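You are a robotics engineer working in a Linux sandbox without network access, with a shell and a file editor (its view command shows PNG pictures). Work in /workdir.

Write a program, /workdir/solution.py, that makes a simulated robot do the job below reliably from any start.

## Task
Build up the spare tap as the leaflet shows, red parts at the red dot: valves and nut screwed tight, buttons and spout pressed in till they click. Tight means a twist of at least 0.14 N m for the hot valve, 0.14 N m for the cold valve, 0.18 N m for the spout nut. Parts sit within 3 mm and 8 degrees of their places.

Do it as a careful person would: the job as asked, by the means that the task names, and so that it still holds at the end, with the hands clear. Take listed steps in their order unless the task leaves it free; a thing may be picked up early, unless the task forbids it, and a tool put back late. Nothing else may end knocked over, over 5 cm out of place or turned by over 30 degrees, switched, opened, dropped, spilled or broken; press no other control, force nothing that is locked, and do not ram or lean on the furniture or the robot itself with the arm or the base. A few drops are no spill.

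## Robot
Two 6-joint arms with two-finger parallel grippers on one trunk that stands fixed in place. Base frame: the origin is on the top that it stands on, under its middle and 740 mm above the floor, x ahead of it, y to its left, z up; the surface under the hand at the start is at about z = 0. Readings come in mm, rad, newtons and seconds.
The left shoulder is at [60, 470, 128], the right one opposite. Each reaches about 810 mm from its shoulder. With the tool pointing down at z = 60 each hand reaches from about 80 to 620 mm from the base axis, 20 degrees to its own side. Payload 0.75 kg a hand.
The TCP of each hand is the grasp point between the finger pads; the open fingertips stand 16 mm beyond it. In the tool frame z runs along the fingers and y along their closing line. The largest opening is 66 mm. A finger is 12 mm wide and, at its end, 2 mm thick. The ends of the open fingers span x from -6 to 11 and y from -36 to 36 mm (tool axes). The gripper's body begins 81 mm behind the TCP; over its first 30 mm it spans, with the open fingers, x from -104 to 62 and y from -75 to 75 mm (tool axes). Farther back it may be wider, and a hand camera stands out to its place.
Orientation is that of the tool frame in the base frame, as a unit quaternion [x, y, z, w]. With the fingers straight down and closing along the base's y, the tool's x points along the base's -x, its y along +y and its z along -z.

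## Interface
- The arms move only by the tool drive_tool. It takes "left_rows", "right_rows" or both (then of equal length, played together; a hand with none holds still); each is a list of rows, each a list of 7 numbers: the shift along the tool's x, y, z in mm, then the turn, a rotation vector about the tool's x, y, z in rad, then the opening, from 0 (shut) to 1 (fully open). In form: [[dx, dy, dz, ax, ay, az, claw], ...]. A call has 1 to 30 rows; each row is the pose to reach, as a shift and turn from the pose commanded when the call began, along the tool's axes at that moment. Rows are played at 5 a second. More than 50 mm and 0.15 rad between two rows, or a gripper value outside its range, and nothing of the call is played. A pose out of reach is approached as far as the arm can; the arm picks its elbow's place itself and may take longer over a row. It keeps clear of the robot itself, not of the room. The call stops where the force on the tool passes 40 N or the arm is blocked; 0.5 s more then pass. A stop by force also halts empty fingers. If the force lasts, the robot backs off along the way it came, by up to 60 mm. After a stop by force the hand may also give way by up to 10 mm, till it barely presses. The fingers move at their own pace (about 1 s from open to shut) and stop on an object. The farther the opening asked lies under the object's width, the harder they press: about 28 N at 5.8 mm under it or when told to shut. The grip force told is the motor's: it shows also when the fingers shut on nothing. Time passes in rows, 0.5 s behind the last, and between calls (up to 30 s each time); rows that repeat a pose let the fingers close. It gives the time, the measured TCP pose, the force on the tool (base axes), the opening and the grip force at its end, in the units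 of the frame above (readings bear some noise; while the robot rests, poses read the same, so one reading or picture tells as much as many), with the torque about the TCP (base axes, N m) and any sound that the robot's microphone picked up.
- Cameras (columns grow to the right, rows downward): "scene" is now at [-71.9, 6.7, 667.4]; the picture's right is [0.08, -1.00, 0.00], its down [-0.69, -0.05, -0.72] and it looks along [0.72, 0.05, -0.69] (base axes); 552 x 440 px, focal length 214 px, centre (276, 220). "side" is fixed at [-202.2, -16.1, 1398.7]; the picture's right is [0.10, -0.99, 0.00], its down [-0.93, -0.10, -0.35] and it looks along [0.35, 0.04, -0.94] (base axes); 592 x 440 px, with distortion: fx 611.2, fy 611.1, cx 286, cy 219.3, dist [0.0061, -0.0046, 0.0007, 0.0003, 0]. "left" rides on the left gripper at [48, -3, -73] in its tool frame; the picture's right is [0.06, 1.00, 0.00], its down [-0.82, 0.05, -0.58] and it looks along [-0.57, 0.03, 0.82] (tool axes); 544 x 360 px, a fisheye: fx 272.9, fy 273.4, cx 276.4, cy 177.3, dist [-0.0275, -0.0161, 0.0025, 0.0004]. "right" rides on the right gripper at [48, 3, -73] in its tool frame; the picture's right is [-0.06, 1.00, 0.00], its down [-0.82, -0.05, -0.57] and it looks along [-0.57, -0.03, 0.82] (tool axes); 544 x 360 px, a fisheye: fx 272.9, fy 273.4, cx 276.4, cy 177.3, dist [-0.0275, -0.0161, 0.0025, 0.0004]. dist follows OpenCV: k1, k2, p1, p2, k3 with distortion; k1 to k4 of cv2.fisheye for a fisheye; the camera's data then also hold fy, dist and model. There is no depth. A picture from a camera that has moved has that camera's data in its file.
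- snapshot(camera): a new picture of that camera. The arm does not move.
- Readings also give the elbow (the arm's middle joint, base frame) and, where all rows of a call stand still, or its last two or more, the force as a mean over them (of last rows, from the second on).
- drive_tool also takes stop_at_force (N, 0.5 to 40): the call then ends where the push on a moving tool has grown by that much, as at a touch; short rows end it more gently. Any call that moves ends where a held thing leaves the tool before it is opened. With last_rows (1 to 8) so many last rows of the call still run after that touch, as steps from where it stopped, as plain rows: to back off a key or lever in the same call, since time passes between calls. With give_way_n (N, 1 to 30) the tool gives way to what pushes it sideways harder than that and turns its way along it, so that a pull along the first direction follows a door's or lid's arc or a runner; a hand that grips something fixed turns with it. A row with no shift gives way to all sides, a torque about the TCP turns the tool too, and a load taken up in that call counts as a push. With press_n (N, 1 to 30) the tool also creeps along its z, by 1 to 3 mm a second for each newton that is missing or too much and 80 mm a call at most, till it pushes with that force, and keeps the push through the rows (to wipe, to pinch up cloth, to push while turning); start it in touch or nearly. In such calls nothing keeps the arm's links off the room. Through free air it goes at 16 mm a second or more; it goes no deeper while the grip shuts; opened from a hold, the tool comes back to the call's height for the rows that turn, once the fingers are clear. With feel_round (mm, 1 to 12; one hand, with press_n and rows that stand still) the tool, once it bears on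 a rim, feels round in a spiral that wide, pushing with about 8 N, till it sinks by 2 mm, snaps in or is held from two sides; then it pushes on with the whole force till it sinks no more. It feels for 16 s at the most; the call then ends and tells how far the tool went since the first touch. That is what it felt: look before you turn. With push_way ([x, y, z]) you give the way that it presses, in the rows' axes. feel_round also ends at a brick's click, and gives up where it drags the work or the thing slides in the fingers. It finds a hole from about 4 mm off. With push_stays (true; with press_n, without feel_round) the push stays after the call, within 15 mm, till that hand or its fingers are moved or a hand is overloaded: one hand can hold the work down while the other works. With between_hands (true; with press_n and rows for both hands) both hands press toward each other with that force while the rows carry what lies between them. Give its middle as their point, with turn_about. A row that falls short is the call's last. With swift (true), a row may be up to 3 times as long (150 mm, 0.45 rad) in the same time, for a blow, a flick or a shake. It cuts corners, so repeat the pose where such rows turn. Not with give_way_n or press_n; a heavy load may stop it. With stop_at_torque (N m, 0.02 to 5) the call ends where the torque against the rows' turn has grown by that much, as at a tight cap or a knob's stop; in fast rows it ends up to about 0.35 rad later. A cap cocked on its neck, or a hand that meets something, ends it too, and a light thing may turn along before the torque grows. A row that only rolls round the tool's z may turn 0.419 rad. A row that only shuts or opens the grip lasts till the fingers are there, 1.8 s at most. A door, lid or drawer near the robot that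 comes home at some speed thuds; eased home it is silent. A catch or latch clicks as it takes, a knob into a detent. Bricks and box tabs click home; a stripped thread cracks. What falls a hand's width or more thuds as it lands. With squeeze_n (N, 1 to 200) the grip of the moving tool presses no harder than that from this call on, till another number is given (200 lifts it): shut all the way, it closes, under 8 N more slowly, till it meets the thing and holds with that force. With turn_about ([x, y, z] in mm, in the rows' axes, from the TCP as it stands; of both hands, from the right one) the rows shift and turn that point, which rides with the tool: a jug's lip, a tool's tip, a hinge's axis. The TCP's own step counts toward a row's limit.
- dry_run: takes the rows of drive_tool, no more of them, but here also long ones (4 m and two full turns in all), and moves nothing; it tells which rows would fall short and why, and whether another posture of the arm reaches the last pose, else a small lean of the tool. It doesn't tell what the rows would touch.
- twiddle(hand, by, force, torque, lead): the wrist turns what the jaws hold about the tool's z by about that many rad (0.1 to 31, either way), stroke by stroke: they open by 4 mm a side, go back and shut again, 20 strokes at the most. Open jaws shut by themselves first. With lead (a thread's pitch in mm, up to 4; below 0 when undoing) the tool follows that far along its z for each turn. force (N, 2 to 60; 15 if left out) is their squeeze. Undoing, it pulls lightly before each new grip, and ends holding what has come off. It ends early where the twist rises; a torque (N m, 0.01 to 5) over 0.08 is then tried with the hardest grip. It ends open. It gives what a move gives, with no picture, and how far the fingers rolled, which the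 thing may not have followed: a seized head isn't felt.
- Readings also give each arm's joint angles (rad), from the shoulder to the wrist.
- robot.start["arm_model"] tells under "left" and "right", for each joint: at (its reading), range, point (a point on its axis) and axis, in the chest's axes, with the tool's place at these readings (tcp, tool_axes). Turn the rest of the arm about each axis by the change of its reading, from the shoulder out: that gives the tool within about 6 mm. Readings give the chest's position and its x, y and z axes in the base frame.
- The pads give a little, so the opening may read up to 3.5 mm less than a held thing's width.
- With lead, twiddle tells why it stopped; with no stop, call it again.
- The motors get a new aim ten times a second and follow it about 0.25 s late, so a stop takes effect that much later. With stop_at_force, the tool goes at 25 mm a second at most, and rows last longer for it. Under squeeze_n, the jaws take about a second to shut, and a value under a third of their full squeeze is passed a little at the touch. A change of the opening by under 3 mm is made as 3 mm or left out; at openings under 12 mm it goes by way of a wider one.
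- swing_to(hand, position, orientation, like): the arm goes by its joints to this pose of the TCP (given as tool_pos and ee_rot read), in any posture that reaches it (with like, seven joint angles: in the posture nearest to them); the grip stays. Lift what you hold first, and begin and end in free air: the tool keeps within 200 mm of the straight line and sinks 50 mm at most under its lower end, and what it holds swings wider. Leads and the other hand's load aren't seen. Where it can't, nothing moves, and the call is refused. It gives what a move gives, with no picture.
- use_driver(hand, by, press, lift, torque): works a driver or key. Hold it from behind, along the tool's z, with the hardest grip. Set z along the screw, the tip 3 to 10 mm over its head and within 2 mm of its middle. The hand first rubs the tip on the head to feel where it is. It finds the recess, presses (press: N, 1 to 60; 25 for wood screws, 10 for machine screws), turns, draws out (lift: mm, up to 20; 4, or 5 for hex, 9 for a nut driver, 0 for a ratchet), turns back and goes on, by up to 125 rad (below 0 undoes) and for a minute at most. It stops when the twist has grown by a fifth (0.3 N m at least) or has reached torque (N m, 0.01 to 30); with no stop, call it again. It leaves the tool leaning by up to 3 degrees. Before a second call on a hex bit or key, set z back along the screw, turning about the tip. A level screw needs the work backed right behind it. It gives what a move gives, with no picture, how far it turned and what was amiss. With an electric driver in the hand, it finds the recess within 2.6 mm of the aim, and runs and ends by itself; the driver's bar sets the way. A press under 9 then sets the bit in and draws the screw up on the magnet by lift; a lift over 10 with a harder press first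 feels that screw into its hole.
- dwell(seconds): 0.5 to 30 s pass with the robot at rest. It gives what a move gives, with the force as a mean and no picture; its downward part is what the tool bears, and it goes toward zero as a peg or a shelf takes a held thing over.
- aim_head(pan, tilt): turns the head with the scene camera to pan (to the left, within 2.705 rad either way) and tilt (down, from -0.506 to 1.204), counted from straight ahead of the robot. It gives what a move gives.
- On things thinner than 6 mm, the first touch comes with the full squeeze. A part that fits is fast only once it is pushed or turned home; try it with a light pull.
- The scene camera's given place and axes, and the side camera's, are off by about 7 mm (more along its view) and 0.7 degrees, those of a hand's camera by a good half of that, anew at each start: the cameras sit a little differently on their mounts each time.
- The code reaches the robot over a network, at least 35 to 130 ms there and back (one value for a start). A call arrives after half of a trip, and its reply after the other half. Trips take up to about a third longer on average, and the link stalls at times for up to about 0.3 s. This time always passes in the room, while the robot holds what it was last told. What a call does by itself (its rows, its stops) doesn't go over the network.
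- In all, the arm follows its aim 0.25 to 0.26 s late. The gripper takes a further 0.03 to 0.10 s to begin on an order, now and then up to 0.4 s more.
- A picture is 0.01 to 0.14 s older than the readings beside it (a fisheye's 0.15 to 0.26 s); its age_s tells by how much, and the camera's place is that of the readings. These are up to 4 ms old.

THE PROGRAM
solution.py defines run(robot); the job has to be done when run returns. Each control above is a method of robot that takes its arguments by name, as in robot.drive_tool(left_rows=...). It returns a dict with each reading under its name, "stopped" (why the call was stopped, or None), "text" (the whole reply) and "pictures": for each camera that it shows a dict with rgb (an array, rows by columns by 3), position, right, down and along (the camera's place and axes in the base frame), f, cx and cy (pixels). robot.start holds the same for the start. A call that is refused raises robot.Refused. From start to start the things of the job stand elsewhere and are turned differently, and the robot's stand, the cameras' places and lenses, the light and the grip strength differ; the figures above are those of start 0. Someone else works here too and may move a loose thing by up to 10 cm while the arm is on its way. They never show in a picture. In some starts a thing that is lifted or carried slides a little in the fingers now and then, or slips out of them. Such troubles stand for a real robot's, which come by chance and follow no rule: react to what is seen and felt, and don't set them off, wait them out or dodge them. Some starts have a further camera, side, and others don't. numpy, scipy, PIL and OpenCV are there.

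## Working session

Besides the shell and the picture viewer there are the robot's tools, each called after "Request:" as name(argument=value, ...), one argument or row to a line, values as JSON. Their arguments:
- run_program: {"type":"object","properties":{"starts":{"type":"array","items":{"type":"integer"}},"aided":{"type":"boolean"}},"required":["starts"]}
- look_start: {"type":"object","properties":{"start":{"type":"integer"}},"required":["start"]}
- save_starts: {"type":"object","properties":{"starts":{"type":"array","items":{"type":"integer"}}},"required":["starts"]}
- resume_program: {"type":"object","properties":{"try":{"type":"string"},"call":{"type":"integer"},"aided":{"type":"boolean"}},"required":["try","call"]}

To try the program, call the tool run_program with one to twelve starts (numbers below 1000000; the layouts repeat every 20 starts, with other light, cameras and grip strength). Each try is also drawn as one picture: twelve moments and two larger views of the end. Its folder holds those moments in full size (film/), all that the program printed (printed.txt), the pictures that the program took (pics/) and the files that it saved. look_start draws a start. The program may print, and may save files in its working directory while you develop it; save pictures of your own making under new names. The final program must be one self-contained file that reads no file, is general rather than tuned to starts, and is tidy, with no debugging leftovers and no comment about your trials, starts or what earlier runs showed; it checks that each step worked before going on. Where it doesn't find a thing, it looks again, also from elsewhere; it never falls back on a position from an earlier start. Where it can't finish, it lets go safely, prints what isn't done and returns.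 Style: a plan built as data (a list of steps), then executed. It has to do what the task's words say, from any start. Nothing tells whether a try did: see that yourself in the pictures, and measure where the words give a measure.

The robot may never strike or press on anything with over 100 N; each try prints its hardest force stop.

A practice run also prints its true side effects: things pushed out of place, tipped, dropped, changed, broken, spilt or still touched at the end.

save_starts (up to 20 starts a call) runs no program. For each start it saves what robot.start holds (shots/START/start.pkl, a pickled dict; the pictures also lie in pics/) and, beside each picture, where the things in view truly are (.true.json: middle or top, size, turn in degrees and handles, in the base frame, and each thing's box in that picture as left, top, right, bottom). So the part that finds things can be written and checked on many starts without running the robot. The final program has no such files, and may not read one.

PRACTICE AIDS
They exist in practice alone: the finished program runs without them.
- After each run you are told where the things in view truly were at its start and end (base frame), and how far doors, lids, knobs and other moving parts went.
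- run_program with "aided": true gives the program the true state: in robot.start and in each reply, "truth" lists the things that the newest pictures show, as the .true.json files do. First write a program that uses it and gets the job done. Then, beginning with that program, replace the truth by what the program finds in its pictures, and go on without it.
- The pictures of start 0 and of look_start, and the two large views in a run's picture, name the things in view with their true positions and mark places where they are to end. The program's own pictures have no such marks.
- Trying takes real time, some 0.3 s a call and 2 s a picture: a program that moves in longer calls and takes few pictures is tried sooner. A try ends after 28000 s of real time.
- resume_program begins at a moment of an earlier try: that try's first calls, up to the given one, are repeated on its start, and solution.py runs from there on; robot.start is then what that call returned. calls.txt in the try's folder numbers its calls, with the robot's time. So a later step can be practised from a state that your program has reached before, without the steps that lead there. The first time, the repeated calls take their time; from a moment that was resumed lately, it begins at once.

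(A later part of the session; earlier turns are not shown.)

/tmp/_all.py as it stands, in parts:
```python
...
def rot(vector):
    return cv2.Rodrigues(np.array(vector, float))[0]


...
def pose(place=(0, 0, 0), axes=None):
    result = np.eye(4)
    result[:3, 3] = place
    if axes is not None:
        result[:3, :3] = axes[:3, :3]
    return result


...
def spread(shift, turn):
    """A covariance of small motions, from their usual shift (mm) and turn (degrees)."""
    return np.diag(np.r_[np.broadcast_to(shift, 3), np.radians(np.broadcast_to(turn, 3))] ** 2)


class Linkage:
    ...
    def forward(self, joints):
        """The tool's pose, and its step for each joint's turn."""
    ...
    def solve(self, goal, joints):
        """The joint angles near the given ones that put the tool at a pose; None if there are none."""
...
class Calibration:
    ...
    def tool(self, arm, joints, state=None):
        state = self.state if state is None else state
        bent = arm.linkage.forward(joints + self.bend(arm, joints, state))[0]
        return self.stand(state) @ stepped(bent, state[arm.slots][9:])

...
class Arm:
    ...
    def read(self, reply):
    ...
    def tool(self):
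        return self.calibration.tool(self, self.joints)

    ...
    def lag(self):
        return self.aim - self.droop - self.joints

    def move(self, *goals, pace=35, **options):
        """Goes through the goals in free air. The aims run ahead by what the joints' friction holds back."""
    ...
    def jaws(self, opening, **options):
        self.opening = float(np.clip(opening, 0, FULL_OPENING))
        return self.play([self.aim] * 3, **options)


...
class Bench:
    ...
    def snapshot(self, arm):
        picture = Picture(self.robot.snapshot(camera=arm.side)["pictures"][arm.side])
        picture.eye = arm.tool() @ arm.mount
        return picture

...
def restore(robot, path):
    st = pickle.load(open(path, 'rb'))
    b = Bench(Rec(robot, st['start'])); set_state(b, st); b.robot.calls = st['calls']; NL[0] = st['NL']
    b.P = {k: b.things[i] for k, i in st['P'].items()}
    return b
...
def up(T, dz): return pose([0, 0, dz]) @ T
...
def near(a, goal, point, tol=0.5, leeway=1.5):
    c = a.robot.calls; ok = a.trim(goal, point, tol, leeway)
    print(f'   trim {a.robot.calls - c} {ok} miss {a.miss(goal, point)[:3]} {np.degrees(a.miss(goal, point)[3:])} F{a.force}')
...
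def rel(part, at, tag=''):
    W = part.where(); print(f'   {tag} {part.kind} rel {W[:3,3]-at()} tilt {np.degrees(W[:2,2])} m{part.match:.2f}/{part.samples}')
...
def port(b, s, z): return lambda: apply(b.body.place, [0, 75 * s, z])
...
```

```bash
cd /workdir && cat src/c_kit.py src/d_arm.py src/e_bench.py
```

```text
# ---------------------------------------------------------------------------
# The shapes of the kit. A part's origin is the middle of its foot; the
# board's is the middle of its top, and the body's lies under its middle port.
# ---------------------------------------------------------------------------

RIM = "rim"
PORT_Y = 75.0
SPOUT_RADIUS, SPOUT_BEND, SPOUT_STEM = 8.0, 56.5, 125.0


def disc(middle, facing, radius):
    return Turned([(0, -0.5), (radius, -0.5), (radius, 0, RIM), (0, 0)], along(middle, facing))


def board_shape():
    solids = [box(-140, 140, -339.5, 339.5, -24, -1.1, uprights=False), box(-26.3, -9.5, -106.9, 106.9, 0, 15.6)]
    for side in (1, -1):
        solids += [box(-9.5, 46, 94.6 * side, 106.9 * side, 0, 15.6), box(24.5, 43.7, 22.3 * side, 49.8 * side, 0, 26.1)]
    return solids


def body_shape():
    solids = [Turned([(0, 0), (15, 0), (14.7, 63), (14.7, 64, RIM), (10, 64), (9, 61, RIM), (9, 40), (0, 40)]),
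              rod([0, -PORT_Y, 20], [0, PORT_Y, 20], 13.9)]
    for side in (1, -1):
        port = side * PORT_Y * Y
        solids += [
            Turned([(0, 0), (19.1, 0), (19.1, 58.1, RIM), (15, 57.8, RIM), (15, 56), (11, 56), (10.3, 54.9, RIM),
                    (10.3, 30), (0, 30)], pose(port)),
            Turned([(0, 15), (11, 15), (11, 32), (17, 32), (17, 46), (13, 46), (23.5, 62), (23.5, 66), (10, 66),
                    (10, 72), (0, 72)], along(port + 20 * Z, X), outline=False),
            disc(port + [-18.4, 0, 39.8], -X, 5.8), disc([0, 43 * side, 33.9], Z, 4.1)]
    return solids


def valve_shape():
    corners = np.arange(6) * np.pi / 3
    return [Turned([(0, 0), (10, 0), (10, 10.2), (14.1, 10.2), (14.1, 11.7, RIM), (10.4, 11.7), (10.3, 27),
                    (10.4, 37.6, RIM), (8.5, 39.5), (3.7, 39.5), (3.7, 63), (3, 63), (3, 69), (0, 69)]),
            prism(list(zip(13.85 * np.cos(corners), 13.85 * np.sin(corners))), 11.7, 27)]


def head_shape():
    solids = [Turned([(4, 0), (11, 0), (11, 16.4), (11.6, 17.4, RIM), (4.35, 18.3, RIM)], outline=False)]
    for way in (X, Y, -X, -Y):
        solids += [rod(10 * way + 13.1 * Z, 20.8 * way + 13.1 * Z, 3.2), Ball(24.3 * way + 13.1 * Z, 4.45)]
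    return solids


def spout_shape():
    """The neck bends toward -x."""
    bend = [[SPOUT_BEND * (np.cos(a) - 1), 0, SPOUT_STEM + SPOUT_BEND * np.sin(a)] for a in np.linspace(0, np.pi, 19)]
    line = [[0, 0, 0], *bend]
    outlet = Turned([(0, 0), (10.5, 0, RIM), (10.5, 20, RIM), (0, 20)], pose([-2 * SPOUT_BEND, 0, SPOUT_STEM - 20]))
    return [rod(a, b, SPOUT_RADIUS) for a, b in zip(line, line[1:])] + [outlet]


SHAPES = {
    "board": board_shape(),
    "body": body_shape(),
    "jumper": [Turned([(0, 0), (9.05, 0), (9.05, 1, RIM), (9.3, 5.7, RIM), (3.9, 5.7), (3.9, 33.8, RIM), (3, 35.2, RIM),
                       (0, 35.2)])],
    "washer": [Turned([(10.7, 0), (14.5, 0, RIM), (14.7, 2.3, RIM), (10.7, 2.3, RIM)])],
    "valve": valve_shape(),
    "seal": [Turned([(8.5, 0.5), (11, 0), (12.5, 1.8, RIM), (11, 3.6), (9, 3.6), (8.3, 2, RIM)], outline=False)],
    "nut": [Turned([(15, 0), (17.6, 0), (17.9, 15.6, RIM), (16.3, 18.2, RIM), (10.6, 18.4, RIM), (8.7, 16, RIM)])],
    "shroud": [Turned([(17, 0), (19.05, 0), (19.05, 30.9, RIM), (15.9, 34.5, RIM), (4.6, 34.3, RIM)])],
    "head": head_shape(),
    "button": [Turned([(0, 0), (8.7, 0), (8.7, 0.4, RIM), (8.95, 9.9, RIM), (7.5, 11.5), (0, 11.5)])],
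    "spout": spout_shape(),
}

# A finger's outline as the hand's camera sees it; y counts from the finger's tip.
FINGER_LINES = np.array([
    [(8.9, 0.08, 15.7), (-0.6, 0.08, 15.5)], [(-2.05, 0.45, 11.15), (-20.95, 5.63, -41.7)],
    [(10.1, 1.55, 13.6), (16.95, 16.2, -20.65)], [(12.85, 5.8, -45.6), (19.35, 6.65, -52.55)],
    [(16.85, 7.6, -56.3), (6.2, 7.2, -56.5)], [(8.15, 4.2, -26.9), (9.95, 6.45, -40.15)]])
FINGER_BLOCKS = [
    [(10.5, -0.6, 16.7), (-2, -0.6, 16.7), (10.5, 1.5, 16.7), (-2, 1.5, 16.7), (22, 4, -39), (22, 26, -39),
     (-31, 7, -67), (-31, 36, -67), (20, 7, -67)],
    [(x, y, z) for x, z in ((19, -36), (27, -41), (30, -49), (27, -57), (20, -62), (20, -90), (8, -90), (8, -36))
     for y in (4, 36)]]


def finger_shape(opening):
    return [Block((np.array(corners) + Y * opening / 2) * [1, side, 1]) for corners in FINGER_BLOCKS for side in (1, -1)]


def finger_edges(opening):
    lines = [(line + Y * opening / 2) * [1, side, 1] for line in FINGER_LINES for side in (1, -1)]
    return np.vstack([line_samples(a, b, np.zeros(3), np.array([48, 0, -73]), 0.015) for a, b in lines]).reshape(-1, 3, 3)


# ---------------------------------------------------------------------------
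# The arms
# ---------------------------------------------------------------------------

DOWN = np.diag([-1.0, 1.0, -1.0])
FULL_OPENING = 66.0
JOINTS = [0, 1, 3, 4, 5, 6]
FRICTION_LAG = np.array([0.0025, 0.011, 0.006, 0.003, 0.003, 0.003])  # rad that a sliding joint trails its aim
STIFFNESS = np.array([100, 250, 220, 40, 40, 20])  # N m / rad


class Setback(Exception):
    """A step didn't go as it should."""


def spread(shift, turn):
    """A covariance of small motions, from their usual shift (mm) and turn (degrees)."""
    return np.diag(np.r_[np.broadcast_to(shift, 3), np.radians(np.broadcast_to(turn, 3))] ** 2)


class Linkage:
    """An arm's kinematics in the base frame."""

    def __init__(self, model, chest):
        self.rest = np.array(model["at"])[JOINTS]
        self.limits = np.array(model["range"])[JOINTS]
        self.axes = unit(np.array(model["axis"])[JOINTS])
        self.points = np.array(model["point"])[JOINTS] + chest
        tool_axes = Rotation.from_matrix(np.array(model["tool_axes"]).T).as_matrix()
        self.tool = pose(np.array(model["tcp"]) + chest, tool_axes)

    def forward(self, joints):
        """The tool's pose, and its step for each joint's turn."""
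        link, axes, points = np.eye(4), [], []
        for axis, point, angle in zip(self.axes, self.points, joints - self.rest):
            axes.append(link[:3, :3] @ axis)
            points.append(apply(link, point))
            link = link @ nudge(np.r_[0, 0, 0, axis * angle], point)
        tool = link @ self.tool
        return tool, np.hstack([np.cross(axes, tool[:3, 3] - np.array(points)), axes]).T

    def solve(self, goal, joints):
        """The joint angles near the given ones that put the tool at a pose; None if there are none."""
        for _ in range(30):
            tool, rates = self.forward(joints)
            miss = step_to(tool, goal)
            if abs(miss[:3]).max() < 0.01 and abs(miss[3:]).max() < 1e-4:
                return joints
            change = np.linalg.lstsq(rates, miss, rcond=None)[0]
            joints = joints + change / max(1, abs(change).max() / 0.3)
        return None

    def allows(self, joints, margin=0.05):
        return joints is not None and ((joints > self.limits[:, 0] + margin) & (joints < self.limits[:, 1] - margin)).all()


class Calibration:
    """A Kalman filter for where the hands truly are in the board's frame.

    Its state is a correction to the base's pose and, for each arm, the offsets of its joints,
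    the sag of three of them, and a remainder that holds only near the present posture.
    """

    REMAINDER = spread([1.0, 1.0, 0.6], 0.12)

    def __init__(self, base, doubt):
        self.base = base
        self.state = np.zeros(36)
        self.doubt = np.zeros((36, 36))
        self.doubt[:6, :6] = doubt
        for first in (6, 21):
            self.doubt[first:first + 9, first:first + 9] = np.diag(np.radians([1.3] * 6 + [0.4] * 3) ** 2)
            self.doubt[first + 9:first + 15, first + 9:first + 15] = self.REMAINDER

    def stand(self, state=None):
        """The base's pose in the board's frame."""
        return nudge((self.state if state is None else state)[:6], np.zeros(3)) @ self.base

    def bend(self, arm, joints, state):
        own = state[arm.slots]
        load = arm.linkage.forward(joints)[1][2] / 400
        return own[:6] + np.r_[0, own[6] * load[1], own[7] * load[2], 0, own[8] * load[4], 0]

    def tool(self, arm, joints, state=None):
        state = self.state if state is None else state
        bent = arm.linkage.forward(joints + self.bend(arm, joints, state))[0]
        return self.stand(state) @ stepped(bent, state[arm.slots][9:])

    def joints_for(self, arm, goal, joints):
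        goal = stepped(inverse(self.stand()) @ goal, -self.state[arm.slots][9:])
        bent = arm.linkage.solve(goal, joints + self.bend(arm, joints, self.state))
        return None if bent is None else bent - self.bend(arm, bent, self.state)

    def camera_rates(self, arm):
        """The camera's step for a change in each part of the state."""
        eye = self.tool(arm, arm.joints) @ arm.mount
        rates = np.zeros((6, len(self.state)))
        for slot in [*range(6), *arm.slots]:
            state = self.state + 1e-4 * (np.arange(len(self.state)) == slot)
            rates[:, slot] = step_to(eye, self.tool(arm, arm.joints, state) @ arm.mount) / 1e-4
        return rates

    def travel(self, arm, distance):
        keep, slots = np.exp(-distance / 200), arm.slots[9:]
        self.state[slots] *= keep
        self.doubt[slots] *= keep
        self.doubt[:, slots] *= keep
        self.doubt[np.ix_(slots, slots)] += (1 - keep ** 2) * self.REMAINDER + spread(0.1, 0.04)

    def unsettle(self, shift, turn):
        """Allows for the board's having slid by about this much."""
        self.doubt[:6, :6] += spread([shift, shift, 0], [0, 0, turn])

    def learn(self, rates, step, remaining):
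        """Takes in a picture, which moved the camera by step and left it with the covariance remaining."""
        before = rates @ self.doubt @ rates.T
        gain = self.doubt @ rates.T @ np.linalg.inv(before)
        self.state = self.state + gain @ step
        self.doubt = self.doubt - gain @ (before - remaining) @ gain.T


class Arm:
    """An arm's readings and moves. Its poses are the true ones, in the board's frame."""

    def __init__(self, robot, side, calibration):
        self.robot, self.side, self.calibration = robot, side, calibration
        self.slots = np.arange(15) + (6 if side == "left" else 21)
        self.linkage = Linkage(robot.start["arm_model"][side], np.array(robot.start["chest position"]))
        self.joints = None
        self.read(robot.start)
        self.aim = self.joints
        self.droop = np.zeros(6)
        self.opening = self.width
        self.mount = self.find_mount(Picture(robot.start["pictures"][side]))

    def find_mount(self, picture):
        """The camera's pose on the hand, from where it sees the open fingers."""
        told = picture.eye = inverse(self.linkage.forward(self.joints)[0]) @ picture.eye
        doubt, rows = spread(4.5, 0.3), finger_edges(self.width)
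        tips = rows[rows[:, 0, 2] > -25]
        picture.eye = stepped(told, -search(picture, tips, told[:3, 3], spread(4.5, 0.01)))
        plain = 0.5 * picture.smooth @ COLOUR_AXES.T / np.float32(np.percentile(picture.smooth, 70))
        for widths in ((4, 2.5), (2.5, 1.5), (1, 0.8)):
            edges = Edges(picture, rows[picture.inside(picture.pixels(rows[:, 0]))], 10, plain)
            step, _ = settle(edges, -edges.rates(picture.eye[:3, 3]), np.linalg.inv(doubt), step_to(picture.eye, told), widths)
            picture.eye = stepped(picture.eye, step)
        return picture.eye

    def read(self, reply):
        told = pose(reply[f"{self.side}_tool_pos"], Rotation.from_quat(reply[f"{self.side}_ee_rot"]).as_matrix())
        rough = np.array(reply[f"{self.side}_joint angles"])[JOINTS]
        joints = self.linkage.solve(told, rough)
        joints = rough if joints is None else joints
        if self.joints is not None:
            self.calibration.travel(self, abs(joints - self.joints) @ [400, 300, 300, 150, 150, 60])
        self.joints = joints
        self.width = reply[f"{self.side}_grip_width"]
        self.force = np.array(reply[f"{self.side}_ft_force"])
        self.torque = np.array(reply[f"{self.side}_ft_torque"])
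        return reply

    def tool(self):
        return self.calibration.tool(self, self.joints)

    def path(self, goals, pace=35, joints=None):
        """Joint angles along straight lines through the goals, pace mm apart; None if the arm can't follow."""
        joints = self.joints if joints is None else joints
        start, found = self.calibration.tool(self, joints), []
        for goal in goals:
            step = step_to(start, goal)
            count = int(np.ceil(max(np.linalg.norm(step[:3]) / pace, np.linalg.norm(step[3:]) / 0.135, 1)))
            for share in np.arange(1, count + 1) / count:
                joints = self.calibration.joints_for(self, stepped(start, share * step), joints)
                if not self.linkage.allows(joints, 0.01):
                    return None
                found.append(joints)
            start = goal
        return found

    def play(self, aims, **options):
        """Sends the joints' aims as rows."""
        back = inverse(self.linkage.forward(self.aim)[0])
        moves = [back @ self.linkage.forward(aim)[0] for aim in aims]
        rows = [[*move[:3, 3].tolist(), *rotvec(move).tolist(), self.opening / FULL_OPENING] for move in moves]
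        reply = self.read(self.robot.drive_tool(**{f"{self.side}_rows": rows}, **options))
        self.aim = self.joints if reply["stopped"] else aims[-1]
        if "press_n" in options and not reply["stopped"]:
            self.aim = self.joints - self.strain(self.force)
        return reply

    def strain(self, force):
        """How far the joints give under a force on the tool, in the base's axes."""
        return force @ self.linkage.forward(self.joints)[1][:3] / 1000 / STIFFNESS

    def lag(self):
        return self.aim - self.droop - self.joints

    def move(self, *goals, pace=35, **options):
        """Goes through the goals in free air. The aims run ahead by what the joints' friction holds back."""
        path = self.path(goals, pace)
        if path is None:
            raise Setback(f"the {self.side} arm can't reach that far")
        aims, last = [], self.joints
        lead = np.clip(self.lag(), -FRICTION_LAG, FRICTION_LAG)
        for joints in path:
            sliding = np.clip((joints - last) / FRICTION_LAG, -1, 1)
            lead = lead + abs(sliding) * (np.sign(sliding) * FRICTION_LAG - lead)
            aims.append(joints + lead + self.droop)
            last = joints
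        aims.append(aims[-1])
        for first in range(0, len(aims), 30):
            reply = self.play(aims[first:first + 30], **options)
            if reply["stopped"]:
                return reply
        self.droop = self.droop + 0.25 * abs(sliding) * np.clip(last - self.joints, -FRICTION_LAG, FRICTION_LAG)
        self.aim = self.aim - self.lag() + np.clip(self.lag(), -3 * FRICTION_LAG, 3 * FRICTION_LAG)
        return reply

    def miss(self, goal, point):
        """The step that a point of the tool's frame still has to make for the tool to be at the goal."""
        return step_to(self.tool() @ pose(point), goal @ pose(point))

    def creep(self, goal, point, leeway=0.0):
        """A short move. The shoulder sticks and jumps most, so it rests where the other joints can do it;
        so does the elbow where the height is right to within the leeway."""
        tool, rates = self.linkage.forward(self.joints)
        rates[:3] += np.cross(rates[3:].T, tool[:3, :3] @ point).T
        miss = (self.miss(goal, point).reshape(2, 3) @ self.calibration.stand()[:3, :3]).ravel()
        change = np.linalg.solve(rates, miss)
        if abs(change[1]) < FRICTION_LAG[1]:
            level = abs(miss[2]) < leeway
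            rates[:, 1:3 if level else 2] = 0
            weighted = rates.T * np.array([1, 1, 0 if level else 1, 25, 25, 25]) ** 2
            change = np.linalg.solve(weighted @ rates + np.diag([1, 1, 1, 40, 1, 10]) * 25, weighted @ miss)
        way = np.sign(change) * (abs(change) * np.linalg.norm(rates * np.repeat([1, 40], 3)[:, None], axis=0) > 0.25)
        lead = way * np.maximum(FRICTION_LAG - way * self.lag(), -0.3 * np.minimum(abs(change), FRICTION_LAG))
        count = int(np.ceil(np.linalg.norm(miss[:3]) / 3 + 1e-6))
        return self.play([self.aim + lead + abs(way) * change * min(row / count, 1) for row in range(1, count + 2)])

    def trim(self, goal, point, within, leeway=1.5, tries=10):
        """Creeps on till the point is as near to its goal as asked, sideways and in height."""
        for _ in range(tries):
            miss = self.miss(goal, point)
            if np.hypot(*miss[:2]) < within and abs(miss[2]) < leeway and np.linalg.norm(miss[3:]) < 0.025:
                return True
            self.creep(goal, point, leeway)
        return False

    def jaws(self, opening, **options):
        self.opening = float(np.clip(opening, 0, FULL_OPENING))
        return self.play([self.aim] * 3, **options)


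# ---------------------------------------------------------------------------
# The bench: where the things are, kept up to date from the hands' pictures
# ---------------------------------------------------------------------------

STANDING = spread([0.25, 0.25, 0.05], [0.05, 0.05, 0.1])
IN_HAND = spread([0.5, 0.2, 0.3], [0.7, 1.2, 0.5])


class Thing:
    """A thing's place is in the board's frame or, while an arm holds it, in that tool's frame."""

    def __init__(self, kind, place, doubt, colour=None):
        self.kind, self.colour, self.solids = kind, colour, SHAPES[kind]
        self.place, self.doubt = place, doubt
        self.holder = None
        self.match = self.samples = 0

    def where(self):
        return self.place if self.holder is None else self.holder.tool() @ self.place

    def put(self, place):
        self.place = place if self.holder is None else inverse(self.holder.tool()) @ place


class Bench:
    def __init__(self, robot):
        self.robot = robot
        self.calibration = Calibration(np.eye(4), spread([1, 1, 2], [0.2, 0.2, 0.2]))
        self.arms = {side: Arm(robot, side, self.calibration) for side in ("left", "right")}
        self.board = Thing("board", np.eye(4), spread(0.01, 0.001))
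        self.body = Thing("body", pose([10, 0, 0]), spread([0.5, 0.5, 0.05], [0.05, 0.05, 0.3]))
        self.things = [self.board, self.body]

    def snapshot(self, arm):
        picture = Picture(self.robot.snapshot(camera=arm.side)["pictures"][arm.side])
        picture.eye = arm.tool() @ arm.mount
        return picture

    def scenery(self, arm, picture, but=None):
        tool = picture.eye @ inverse(arm.mount)
        return [(finger_shape(arm.width), tool)] + [
            (thing.solids, tool @ thing.place if thing.holder is arm else thing.where())
            for thing in self.things if thing is not but]

    def outlines(self, arm, picture, things):
        scenery = self.scenery(arm, picture)
        found = {}
        for thing in things:
            own = 1 + self.things.index(thing)
            rows = visible_edges(picture, *scenery[own], scenery[:own] + scenery[own + 1:])
            if len(rows) >= 6:
                found[thing] = rows
        return found

    def look(self, arm, picture=None):
        """Takes a picture and fits the camera and all things in view to it. Tells how well they match."""
        picture = picture or self.snapshot(arm)
        expected = picture.eye = arm.tool() @ arm.mount
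        camera_rates = self.calibration.camera_rates(arm)
        camera_doubt = camera_rates @ self.calibration.doubt @ camera_rates.T
        things = [thing for thing in self.things if thing.holder in (None, arm)]
        for thing in things:
            thing.doubt = thing.doubt + (IN_HAND if thing.holder else STANDING if thing is not self.board else 0)
            thing.match = thing.samples = 0

        firm = [thing for thing in things if not thing.holder and np.trace(thing.doubt[:3, :3]) < 5]
        rows = np.concatenate([np.zeros((0, 3, 3)), *self.outlines(arm, picture, firm).values()])
        if len(rows) >= 30:
            eye = expected[:3, 3]
            picture.eye = inverse(nudge(search(picture, rows, eye, camera_doubt), eye)) @ expected

        def place_of(thing):
            return picture.eye @ inverse(arm.mount) @ thing.place if thing.holder else thing.place

        def shift(thing, step):
            moved = stepped(place_of(thing), step)
            thing.place = arm.mount @ inverse(picture.eye) @ moved if thing.holder else moved
            gone[thing] = gone[thing] + step

        gone = {thing: np.zeros(6) for thing in things}
        for thing, rows in self.outlines(arm, picture, [t for t in things if t not in firm]).items():
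            shift(thing, search(picture, rows, place_of(thing)[:3, 3], thing.doubt))
        for widths in ((3, 2, 1.3), (1.3, 0.9)):
            outlines = self.outlines(arm, picture, things)
            if not outlines:
                return 0
            edges = Edges(picture, np.concatenate(list(outlines.values())), 7)
            owner = np.repeat(np.arange(len(outlines)), [len(rows) for rows in outlines.values()])
            standing = np.array([thing.holder is None for thing in outlines])[owner]
            rates = np.hstack([-edges.rates(picture.eye[:3, 3]) * standing[:, None], np.zeros((len(owner), 6 * len(outlines)))])
            for i, thing in enumerate(outlines):
                own = pixel_rates(picture, edges.points[owner == i], place_of(thing)[:3, 3])
                rates[owner == i, 6 * i + 6:6 * i + 12] = (own * edges.across[owner == i, :, None]).sum(1)
            prior = block_diag(*[np.linalg.inv(doubt) for doubt in [camera_doubt] + [t.doubt for t in outlines]])
            back = np.concatenate([step_to(picture.eye, expected)] + [-gone[thing] for thing in outlines])
            step, known = settle(edges, rates, prior, back, widths)
            for i, thing in enumerate(outlines):
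                shift(thing, step[6 * i + 6:6 * i + 12])
            picture.eye = stepped(picture.eye, step[:6])

        match, remaining = edges.match(rates @ step), np.linalg.inv(known)
        for i, thing in enumerate(outlines):
            thing.doubt = remaining[6 * i + 6:6 * i + 12, 6 * i + 6:6 * i + 12]
            thing.match, thing.samples = match[owner == i].mean(), (owner == i).sum()
        self.calibration.learn(camera_rates, step_to(expected, picture.eye), remaining[:6, :6])
        return match[standing].mean() if standing.any() else 0
```

```bash
cd /workdir && cat dev/devfoot.py dev/build.sh dev/p.sh dev/x4.py dev/x5.py dev/vl.py dev/lib.py
```

```text
# ======================= development only =======================
import pickle, os, time, copy
np.set_printoptions(precision=2, suppress=True, linewidth=200)
class Rec:
    """robot proxy that logs all calls"""
    def __init__(s, robot, start=None):
        s._r = robot; s.start = start or robot.start; s.Refused = robot.Refused; s.calls = 0; s.log = []; s.truth = robot.start.get('truth'); s.t = 0; s.shot=None
    def __getattr__(s, name):
        f = getattr(s._r, name)
        def call(**kw):
            r = f(**kw); s.calls += 1
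            s.log.append((name, kw, {k: v for k, v in r.items() if k not in ('pictures',)}))
            if 'truth' in r: s.truth = r['truth']
            if 't' in r: s.t = r['t']
            if name == 'snapshot': s.shot = r['pictures'][kw['camera']]
            extra = [l for l in r.get('text', '').split('\n') if name != 'snapshot' and l and not l.startswith(('t:', 'left', 'right', 'chest', 'head pan', 'stops so far'))]
            if extra or r.get('stopped'): print(f'   [{s.calls} {name}] ' + ' | '.join(extra), [k for k in r if not k.startswith(('left','right','chest','head','t','stop','pictures'))] or '')
            return r
        return call
def state_of(b):
    return dict(things=[(t.kind, t.colour, t.place.copy(), t.doubt.copy(), t.holder and t.holder.side, float(t.match), int(t.samples)) for t in b.things],
                arms={k: dict(joints=a.joints.copy(), width=a.width, mount=a.mount.copy(), tool=a.tool(), aim=a.aim.copy(), droop=a.droop.copy(), opening=a.opening) for k, a in b.arms.items()},
                cal=(b.calibration.base.copy(), b.calibration.state.copy(), b.calibration.doubt.copy()))
_look = Bench.look
NL = [0]
def look(self, arm, picture=None, **kw):
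    picture = picture or self.snapshot(arm)
    before = state_of(self); e0 = arm.tool(); t0 = time.process_time()
    m = _look(self, arm, picture, **kw)
    d = step_to(e0, arm.tool())
    shot = dict(self.robot.shot); ok, shot['rgb'] = cv2.imencode('.png', picture.rgb)
    pickle.dump(dict(shot=shot, side=arm.side, before=before, after=state_of(self), eye=picture.eye, match=m, truth=self.robot.truth, call=self.robot.calls), open(f'L{NL[0]:03d}.pkl', 'wb'))
    held = [f'| {t.kind} in hand {t.place[:3,3]} tilt {np.degrees(t.place[:2,2])} m{t.match:.2f}/{t.samples}' for t in self.things if t.holder is arm]
    print(f'  look {NL[0]} {arm.side} call {self.robot.calls} match {m:.2f} corr {d[:3]} {np.degrees(d[3:])} tcp {arm.tool()[:3,3]} cpu {time.process_time()-t0:.1f}', *held)
    NL[0] += 1
    return m
Bench.look = look
KINDS = {'valve jumper': 'jumper', 'fibre washer': 'washer', 'valve shroud': 'shroud', 'cross head': 'head', 'spout seal': 'seal', 'hot valve': 'valve', 'index button': 'button', 'cold valve': 'valve', 'spout nut': 'nut'}
def cheat_survey(b):
    body = [t for t in b.robot.truth if t['name'] == 'mixer body'][0]
    b.calibration.base = pose([37 - body['centre'][0], -body['centre'][1], -24])
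    D = spread([0.5, 0.5, 0.05], [0.05, 0.05, 1]); b.P = {}
    for s, side, col in ((1, 'left', 'red'), (-1, 'right', 'blue')):
        for k, x, y, z in [('jumper', -90, 160, 0), ('washer', -90, 100, 10), ('shroud', 55, 165, 0), ('head', 25, 260, 0), ('valve', -15, 175, 1), ('button', -60, 245, 0)]:
            b.P[k, side] = Thing(k, pose([x, s * y, z], rot(Z * np.radians(-20 * s)) if k == 'head' else None), D, col if k in ('valve', 'button') else None)
    b.P['seal'] = Thing('seal', pose([-90, 35, 10]), D); b.P['nut'] = Thing('nut', pose([-90, -35, 0]), D)
    b.P['spout'] = Thing('spout', pose([112, -240, 1], rot([-0.05,0,0])@rot(-Z * np.pi / 2)), spread([1, 1, 1], [2, 2, 4]))
    b.things += list(b.P.values())
def down(p, yaw=0): return pose(p, rot(Z * np.radians(yaw)) @ DOWN)
def show(a, tag='', goal=None):
    T = a.tool(); d = step_to(goal, T) if goal is not None else np.r_[T[:3, 3], rotvec(T[:3, :3] @ DOWN.T)]
    print(f'{tag} t{a.robot.t} {d[:3]} {np.degrees(d[3:])} F{a.force} T{a.torque} w{a.width} lag{1000*(a.aim-a.joints)}')
def checkpoint(b, name):
    st = state_of(b); st['calls'] = b.robot.calls; st['start'] = b.robot.start; st['NL'] = NL[0]
    st['P'] = {k: b.things.index(t) for k, t in getattr(b, 'P', {}).items() if t in b.things}
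    pickle.dump(st, open(f'ck_{name}.pkl', 'wb')); print('checkpoint', name, 'after call', b.robot.calls)
def set_state(b, st):
    b.things = []
    for kind, colour, place, doubt, holder, m, n in st['things']:
        t = Thing(kind, place.copy(), doubt.copy(), colour); t.holder = holder and b.arms[holder]; t.match, t.samples = m, n; b.things.append(t)
    b.board, b.body = b.things[:2]
    for k, a in b.arms.items():
        for f in ('joints', 'width', 'mount', 'aim', 'opening', 'droop'): setattr(a, f, copy.deepcopy(st['arms'][k].get(f, np.zeros(6))))
    b.calibration.base, b.calibration.state, b.calibration.doubt = (x.copy() for x in st['cal'])
def restore(robot, path):
    st = pickle.load(open(path, 'rb'))
    b = Bench(Rec(robot, st['start'])); set_state(b, st); b.robot.calls = st['calls']; NL[0] = st['NL']
    b.P = {k: b.things[i] for k, i in st['P'].items()}
    return b
def run(robot):
    try: experiment(robot)
    finally:
        if RECS: pickle.dump(RECS[-1].log, open('log.pkl', 'wb'))
RECS = []
_ri = Rec.__init__
def _ri2(s, *a): _ri(s, *a); RECS.append(s)
Rec.__init__ = _ri2

def up(T, dz): return pose([0, 0, dz]) @ T
def truth(b, name):
    print('   truth', [(t['centre'], t['yaw'], t['tilt'], t['foot_top_z']) for t in b.robot.truth if name in t['name']])
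def near(a, goal, point, tol=0.5, leeway=1.5):
    c = a.robot.calls; ok = a.trim(goal, point, tol, leeway)
    print(f'   trim {a.robot.calls - c} {ok} miss {a.miss(goal, point)[:3]} {np.degrees(a.miss(goal, point)[3:])} F{a.force}')
def xpick(b, a, part, tip, opening, dx=3.5, yaw=0, squeeze=200, clear=45, lift=30, hi=135, tol=1.0):
    def goal(dz=0):
        return pose(part.place[:3, 3] + Z * (tip + 15.8 + dz), rot(Z * np.radians(yaw)) @ DOWN) @ pose([-dx, 0, 0])
    a.opening = opening; P = np.array([dx, 0, 15.8])
    T = a.tool(); hi = max(T[2, 3], hi)
    a.move(up(T, hi - T[2, 3]), up(goal(), hi - goal()[2, 3]), goal(clear)); b.look(a)
    a.move(goal(12), pace=20); b.look(a)
    a.move(goal(), pace=6); near(a, goal(), P, tol); b.look(a); show(a, 'at grip', goal())
    a.jaws(0, squeeze_n=squeeze); show(a, 'shut', goal()); print('   grip force', b.robot.log[-1][2][a.side + '_gripper_force'])
    part.place = inverse(a.tool()) @ part.place; part.holder = a; part.place[1, 3] = 0; part.doubt = spread([0.7, 0.3, 0.5], [1, 2, 1])
    b.look(a)
    a.move(up(a.tool(), lift), pace=10); b.look(a); show(a, 'lifted')
def carry_goal(a, part, at, dz, yaw=0, upright=True):
    T = down([0, 0, 0], yaw)
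    if upright: T = pose(axes=turn_onto((T @ part.place)[:3, 2], Z)) @ T
    return pose(at() + Z * dz - (T @ part.place)[:3, 3]) @ T
def xcarry(b, a, part, at, dzs, yaw=0, upright=True, hi=135, tol=0.6):
    T = a.tool(); g = carry_goal(a, part, at, dzs[0], yaw, upright); hi = max(T[2, 3], g[2, 3], hi)
    a.move(up(T, hi - T[2, 3]), up(g, hi - g[2, 3]), g); b.look(a)
    for dz in dzs[1:]:
        g = carry_goal(a, part, at, dz, yaw, upright)
        if abs(a.miss(g, Z)[2]) > 6: a.move(g, pace=8)
        near(a, g, part.place[:3, 3], tol); b.look(a); rel(part, at)
def rel(part, at, tag=''):
    W = part.where(); print(f'   {tag} {part.kind} rel {W[:3,3]-at()} tilt {np.degrees(W[:2,2])} m{part.match:.2f}/{part.samples}')
def letgo(b, a, part, opening, lift=25, sd=(1.5, 3), wide=60):
    part.place = part.where(); part.holder = None; part.doubt = spread(sd[0], sd[1])
    a.jaws(opening); b.look(a); a.move(up(a.tool(), lift), pace=15); a.jaws(wide); part.doubt = spread(sd[0], sd[1]); b.look(a)
def port(b, s, z): return lambda: apply(b.body.place, [0, 75 * s, z])
def lower(b, a, part, at, dzs, yaw=0):
    for dz in dzs:
        a.creep(carry_goal(a, part, at, dz, yaw), part.place[:3, 3]); show(a, f'lower {dz}'); b.look(a); rel(part, at)
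#!/bin/bash
# usage: dev/build.sh dev/exp.py  -> solution.py with the development footer
cd /workdir
cat src/[a-y]_*.py dev/devfoot.py $1 > solution.py
python3 -m py_compile solution.py
#!/bin/bash
# print the output of the newest (or given) run, compactly
d=$(ls -d /workdir/runs/${1:-}* | tail -1); echo $d
sed 's/  */ /g; s/\[ /[/g; s/ \]/]/g' $d/printed.txt | cut -c1-${W:-330}
def experiment(robot):
    b = Bench(Rec(robot)); cheat_survey(b)
    L, R = b.arms['left'], b.arms['right']
    for a in (L, R): b.look(a)
    R.move(down([-130, -300, 220])); b.look(R)
    a = L; part = b.P['jumper', 'left']; at = port(b, 1, 58)
    xpick(b, a, part, 26, 30)
    xcarry(b, a, part, at, [30, 3])
    lower(b, a, part, at, [-5, -14, -21])
    letgo(b, a, part, 14); rel(part, at); truth(b, 'jumper')
    part = b.P['washer', 'left']
    xpick(b, a, part, -0.5, 45)
    xcarry(b, a, part, at, [30, 2.5, 2.5], tol=0.45); truth(b, 'washer')
    checkpoint(b, 'w')
    letgo(b, a, part, 36); rel(part, at); truth(b, 'washer')
    checkpoint(b, 'w2')
    part = b.P['valve', 'left']
    xpick(b, a, part, 28.5, 40, dx=1.0, clear=55); truth(b, 'hot')
    xcarry(b, a, part, at, [40, 17], hi=160); truth(b, 'hot')
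    checkpoint(b, 'v')
    lower(b, a, part, at, [10, 3, -3, -6]); truth(b, 'hot'); truth(b, 'washer')
    checkpoint(b, 'v2')
def roll(a, angle, sink=0, rate=0.3, rest=1, **kw):
    n = int(np.ceil(abs(angle)/rate))
    rows = [[0,0,sink*k/n,0,0,angle*k/n,a.opening/66] for k in range(1,n+1)]
    rows += rows[-1:]*rest
    r = a.read(a.robot.drive_tool(**{a.side+'_rows': rows}, **kw))
    a.aim = a.joints if r['stopped'] else a.linkage.solve(a.linkage.forward(a.aim)[0] @ pose([0,0,sink], rot(Z*angle)), a.joints)
    return r
def experiment(robot):
    b = restore(robot, '/workdir/runs/012_start0/ck_v2.pkl')
    a = L = b.arms['left']; part = b.P['valve', 'left']; at = port(b, 1, 58)
    part.place = part.where(); part.holder = None
    def rep(tag):
        v = [t for t in b.robot.truth if t['name']=='hot valve'][0]
        print(tag, f'tcp {a.tool()[:3,3]} q6 {np.degrees(a.joints[5]):.1f} lag {1000*a.lag()} F {a.force} T {a.torque} w {a.width}', v['centre'], v['yaw'], v['tilt'])
    def look():
        part.doubt = spread([0.3,0.3,1.5],[0.5,0.5,25]); b.look(a); rel(part, at)
    roll(a, 1.2, 0.4); look(); rep('first')
    for k in range(9):
        a.jaws(30); roll(a, -2.4); look(); rep('back')
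        a.jaws(0); rep('shut')
        for i in range(4):
            r = roll(a, 0.6, 0.6/6.283*2, rate=0.15, stop_at_torque=0.12)
            rep('fwd')
            if r['stopped']: break
        look(); rep('end')
        if r['stopped']: break
    checkpoint(b, 'v3')
    for i in range(10):
        roll(a, 0.04); look(); rep('tight')
        if abs(a.torque[2]) > 0.45: break
"""view looks: vl.py run idx... [-c cols] [-s scale] [--crop x0 y0 x1 y1] [-n no overlay]"""
import argparse
from lib import *
p=argparse.ArgumentParser(); p.add_argument('run'); p.add_argument('idx',nargs='*'); p.add_argument('-c',type=int,default=3); p.add_argument('-s',type=float,default=1.0)
p.add_argument('--crop',nargs=4,type=int); p.add_argument('-n',action='store_true'); p.add_argument('-b',action='store_true'); p.add_argument('-z',action='store_true'); A=p.parse_args()
d=glob.glob(f'/workdir/runs/{int(A.run):03d}_*')[0]; idx=[]
for s in A.idx: idx+=list(range(int(s.split('-')[0]),int(s.split('-')[-1])+1))
if A.z: A.crop=A.crop or (180,20,370,210); A.s=A.s if A.s!=1 else 2
ims=[]
for i in idx:
    b,a,c=loadlook(f'{d}/L{i:03d}.pkl','before' if A.b else 'after')
    ims.append(draw(c,[],S=A.s,crop=A.crop) if A.n else overlay(b,a,c,S=A.s,crop=A.crop))
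sheet(ims,A.c)
import glob,pickle,sys,os,time
_src=''.join(open(f).read() for f in sorted(glob.glob('/workdir/src/[a-y]_*.py')))+open('/workdir/dev/devfoot.py').read()
open('/tmp/_all.py','w').write(_src)
exec(compile(_src,'/tmp/_all.py','exec'))
Bench.look=_look
class Fake:
    Refused=Exception
    def __init__(s,n=0): s.start=pickle.load(open(f'/workdir/shots/{n}/start.pkl','rb'))
_B=[]
def loadlook(f,when='after'):
    r=pickle.load(open(f,'rb')); shot=dict(r['shot']); shot['rgb']=cv2.imdecode(shot['rgb'],1); c=Picture(shot)
    if not _B: _B.append(Bench(Fake()))
    b=copy.copy(_B[0]); b.calibration=copy.copy(b.calibration); b.arms={k:copy.copy(a) for k,a in b.arms.items()}
    for a in b.arms.values(): a.calibration=b.calibration
    set_state(b,r[when]); a=b.arms[r['side']]; c.eye=r['eye'] if when=='after' else a.tool()@a.mount; c.name=f.split('/')[-1][:-4]+' '+r['side']; c.rec=r
    return b,a,c
def loadsnap(f):
    r=pickle.load(open(f,'rb')); h=list(r['pictures'])[0]; c=Picture(r['pictures'][h]); c.truth=r.get('truth'); c.state=r.get('state'); c.hand=h; c.name=f.split('/')[-1][:-4]
    c.told=c.eye.copy()
    return c
def toolpose(st,h): return pose(st[h+'_tool_pos'],Rotation.from_quat(st[h+'_ee_rot']).as_matrix())
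def draw(c,rowsets,S=2,crop=None,flip=True,label=None,gamma=0.8):
    rgb=(255*(c.rgb/255.)**gamma).astype(np.uint8)
    im=cv2.resize(rgb,None,fx=S,fy=S,interpolation=cv2.INTER_CUBIC)
    cols=[(0,255,0),(255,0,255),(0,255,255),(255,255,0)]
    for k,rows in enumerate(rowsets):
        P=rows[:,0] if rows.ndim==3 else rows
        for u in (c.pixels(P)+0.5)*S-0.5:
            if abs(u).max()<5000: cv2.circle(im,tuple(np.round(u*8).astype(int)),7 if S>2 else 4,cols[k%4],-1,cv2.LINE_AA,3)
    if crop: im=im[int(crop[1]*S):int(crop[3]*S),int(crop[0]*S):int(crop[2]*S)]
    im=np.ascontiguousarray(im[::-1,::-1] if flip else im)
    cv2.putText(im,label or getattr(c,'name',''),(3,14),0,0.45,(255,255,0),1,cv2.LINE_AA)
    return im
def overlay(b,a,c,**kw):
    o=b.outlines(a,c,[t for t in b.things if t.holder in(None,a)]); e=[np.zeros((0,3,3))]
    return draw(c,[np.concatenate(e+[r for t,r in o.items() if not t.holder]),np.concatenate(e+[r for t,r in o.items() if t.holder])],**kw)
def sheet(ims,cols,out='/workdir/v/a.png'):
    h=max(i.shape[0] for i in ims); w=max(i.shape[1] for i in ims)
    W=np.zeros((h*((len(ims)+cols-1)//cols),w*cols,3),np.uint8)
    for k,i in enumerate(ims): W[k//cols*h:k//cols*h+i.shape[0],k%cols*w:k%cols*w+i.shape[1]]=i
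    cv2.imwrite(out,W[...,::-1])
```

View /workdir/start0/pics/000_scene.png

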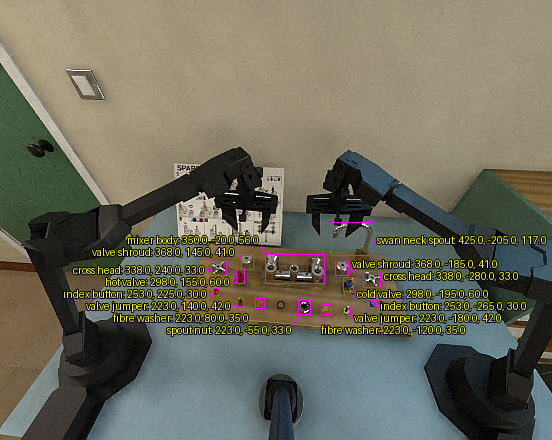

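View /workdir/start0/pics/000_left.png

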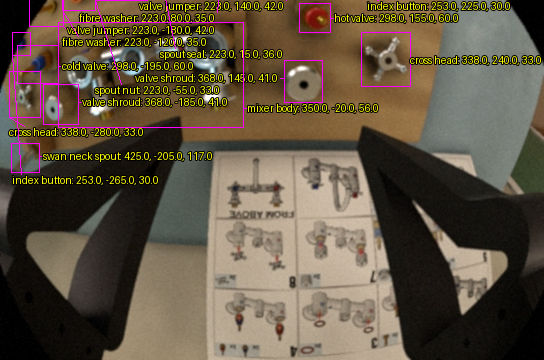

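```bash
cd /workdir && cat > dev/x6.py <<'EOF'
def roll(a, angle, sink=0, rate=0.3, rest=1, **kw):
    n = int(np.ceil(abs(angle)/rate))
    rows = [[0,0,sink*k/n,0,0,angle*k/n,a.opening/66] for k in range(1,n+1)]
    rows += rows[-1:]*rest
    r = a.read(a.robot.drive_tool(**{a.side+'_rows': rows}, **kw))
    a.aim = a.joints if r['stopped'] else a.linkage.solve(a.linkage.forward(a.aim)[0] @ pose([0,0,sink], rot(Z*angle)), a.joints)
    return r
def experiment(robot):
    b = restore(robot, '/workdir/runs/014_start0/ck_v3.pkl')
    a = L = b.arms['left']; part = b.P['valve', 'left']; at = port(b, 1, 58)
    def rep(tag):
        v = [t for t in b.robot.truth if t['name']=='hot valve'][0]
        print(tag, f'tcp {a.tool()[:3,3]} q6 {np.degrees(a.joints[5]):.1f} lag {1000*a.lag()[5]:.1f} F {a.force} T {a.torque} w {a.width}', v['centre'], v['yaw'], v['tilt'])
    def look():
        part.doubt = spread([0.3,0.3,1.5],[0.5,0.5,25]); b.look(a); rel(part, at)
    for k in range(3):
        a.jaws(32); roll(a, -2.4); look()
        g = pose(at() + Z*(part.place[2,3]-58+29.5+15.8), a.tool()) @ pose([-1,0,0])
        near(a, g, np.array([1,0,15.8]), 0.7, 0.8); rep('back')
        a.jaws(0); rep('shut')
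        for i in range(24):
            r = roll(a, 0.1, 0.1/6.283*1.75, rate=0.1)
            if abs(a.torque[2]) > 0.08: b.robot.snapshot(camera='left')
            rep('fwd')
            if abs(a.torque[2]) > 0.5: break
        look(); rep('end')
        if abs(a.torque[2]) > 0.2: break
    a.jaws(32); a.move(up(a.tool(), 50)); look()
EOF
dev/build.sh dev/x6.py; tail -3 runs/014_start0/calls.txt | cut -c1-150
```

```text
197 217.6 s snapshot
198 218.8 s drive_tool
199 218.9 s snapshot
```

Request:
resume_program(
  try="runs/014_start0",
  call=179,
  aided=true,
)

```text
start 0: the program ran to its end; ended at 311 s after 141 calls; force stops 0; side effects: none; picture: runs/015_start0/film.png
truly, at the start (base frame, mm): valve jumper middle [223.0, 140.0, 42.0], turned -90.0 degrees; fibre washer middle [223.0, 80.0, 35.0], turned -90.0 degrees; valve shroud middle [368.0, 145.0, 41.0], turned -90.0 degrees; cross head middle [338.0, 240.0, 33.0], turned -110.0 degrees; valve jumper middle [223.0, -180.0, 42.0], turned -90.0 degrees; fibre washer middle [223.0, -120.0, 35.0], turned -90.0 degrees; valve shroud middle [368.0, -185.0, 41.0], turned -90.0 degrees; cross head middle [338.0, -280.0, 33.0], turned -70.0 degrees; spout seal middle [223.0, 15.0, 36.0], turned -90.0 degrees; hot valve middle [298.0, 155.0, 60.0], turned -90.0 degrees; index button middle [253.0, 225.0, 30.0], turned -90.0 degrees; cold valve middle [298.0, -195.0, 60.0], turned -90.0 degrees; index button middle [253.0, -265.0, 30.0], turned -90.0 degrees; spout nut middle [223.0, -55.0, 33.0], turned -90.0 degrees; swan neck spout middle [425.0, -205.0, 117.0], turned 180.0 degrees; mixer body middle [350.0, -20.0, 56.0], turned -90.0 degrees
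truly, at the end (base frame, mm): valve jumper middle [323.0, 56.0, 78.0], turned -90.0 degrees; fibre washer middle [324.0, 55.0, 81.0], turned -96.0 degrees; valve shroud middle [368.0, 145.0, 41.0], turned -90.0 degrees; cross head middle [338.0, 240.0, 33.0], turned -110.0 degrees; valve jumper middle [223.0, -180.0, 42.0], turned -90.0 degrees; fibre washer middle [223.0, -120.0, 35.0], turned -90.0 degrees; valve shroud middle [368.0, -185.0, 41.0], turned -90.0 degrees; cross head middle [338.0, -280.0, 33.0], turned -70.0 degrees; spout seal middle [223.0, 15.0, 36.0], turned -90.0 degrees; hot valve middle [324.0, 55.0, 106.0], turned -91.0 degrees; index button middle [253.0, 225.0, 30.0], turned -90.0 degrees; cold valve middle [298.0, -195.0, 60.0], turned -90.0 degrees; index button middle [253.0, -265.0, 30.0], turned -90.0 degrees; spout nut middle [223.0, -55.0, 33.0], turned -90.0 degrees; swan neck spout middle [423.0, -205.0, 117.0], turned -179.0 degrees; mixer body middle [350.0, -20.0, 56.0], turned -90.0 degrees
-0.2] T [ 0.04 -0.06  0.22] w 19.7 [324.0, 55.0, 106.0] -91.0 0
fwd tcp [15.36 77.46 93.47] q6 77.3 lag -17.7 F [ 4.  -5.7  0.1] T [0.02 0.   0.15] w 19.4 [324.0, 55.0, 106.0] -91.0 0
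fwd tcp [15.16 77.05 93.46] q6 72.4 lag -32.2 F [ 3.9 -5.3  0.6] T [ 0.04 -0.06  0.27] w 19.4 [323.0, 55.0, 106.0] -91.0 0
fwd tcp [15.27 76.63 93.46] q6 67.0 lag -36.6 F [ 3.2 -5.   0.4] T [-0.12 -0.16  0.31] w 19.4 [323.0, 55.0, 106.0] -91.0 0
fwd tcp [14.59 76.19 93.47] q6 60.8 lag -29.2 F [ 2.8 -4.7  0.4] T [-0.12 -0.01  0.27] w 19.7 [323.0, 55.0, 106.0] -91.0 0
fwd tcp [13.59 75.48 93.54] q6 54.6 lag -20.2 F [ 1.9 -4.4  1.7] T [-0.21 -0.17  0.19] w 19.7 [323.0, 55.0, 106.0] -91.0 0
fwd tcp [12.81 75.44 93.56] q6 48.6 lag -16.5 F [ 0.6 -3.2  0.3] T [-0.29 -0.08  0.1 ] w 19.4 [323.0, 55.0, 106.0] -91.0 0
fwd tcp [12.33 75.23 93.44] q6 43.5 lag -27.3 F [ 1.5 -3.2  1.7] T [-0.14 -0.06  0.19] w 19.4 [323.0, 55.0, 106.0] -91.0 0
fwd tcp [12.04 75.33 93.42] q6 38.5 lag -40.1 F [ 1.9 -5.3  0.4] T [0.02 0.   0.34] w 19.4 [323.0, 55.0, 106.0] -91.0 0
fwd tcp [11.75 75.21 93.42] q6 32.4 lag -33.4 F [ 1.6 -4.4  0.2] T [-0.03  0.03  0.27] w 19.7 [323.0, 55.0, 106.0] -91.0 0
fwd tcp [11.57 75.09 93.42] q6 26.5 lag -30.3 F [ 2.  -3.4  1.4] T [-0.01  0.01  0.21] w 19.7 [324.0, 55.0, 106.0] -91.0 0
fwd tcp [11.28 75.07 93.22] q6 20.3 lag -22.7 F [ 1.7 -3.   2. ] T [-0.01 -0.02  0.16] w 19.7 [324.0, 55.0, 106.0] -91.0 0
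fwd tcp [11.19 74.96 93.11] q6 14.8 lag -25.6 F [ 0.5 -2.6  0.6] T [-0.04 -0.01  0.17] w 19.4 [324.0, 55.0, 106.0] -91.0 0
fwd tcp [11.1  75.05 93.21] q6 9.9 lag -41.2 F [ 0.4 -3.1  0.7] T [-0.02 -0.06  0.32] w 19.4 [324.0, 55.0, 106.0] -91.0 0
fwd tcp [11.02 75.04 93.1 ] q6 4.0 lag -38.5 F [ 0.7 -1.6  1. ] T [-0.06 -0.05  0.29] w 19.7 [324.0, 55.0, 106.0] -91.0 0
fwd tcp [11.03 75.03 93.09] q6 -2.3 lag -27.6 F [ 0.8 -3.1  1. ] T [-0.04 -0.05  0.23] w 19.7 [324.0, 55.0, 106.0] -91.0 0
fwd tcp [11.04 75.01 93.1 ] q6 -8.5 lag -18.7 F [ 1.3 -1.7  0.2] T [-0.08 -0.02  0.18] w 19.7 [324.0, 55.0, 106.0] -91.0 0
  look 60 left call 317 match 0.44 corr [ 0.05 -1.28  0.17] [-0.18 -0.03  0.06] tcp [11.09 73.73 93.28] cpu 0.2
    valve rel [ -0.39   0.03 -10.83] tilt [0.21 0.31] m0.39/106
end tcp [11.09 73.73 93.28] q6 -8.5 lag -18.7 F [ 1.3 -1.7  0.2] T [-0.08 -0.02  0.18] w 19.7 [324.0, 55.0, 106.0] -91.0 0
  look 61 left call 320 match 0.41 corr [-0.16 -0.51 -0.14] [-0.05  0.02  0.03] tcp [ 11.91  73.92 144.53] cpu 0.2
    valve rel [-0.3  -0.61 -9.09] tilt [ 0.13 -0.11] m0.24/81
```

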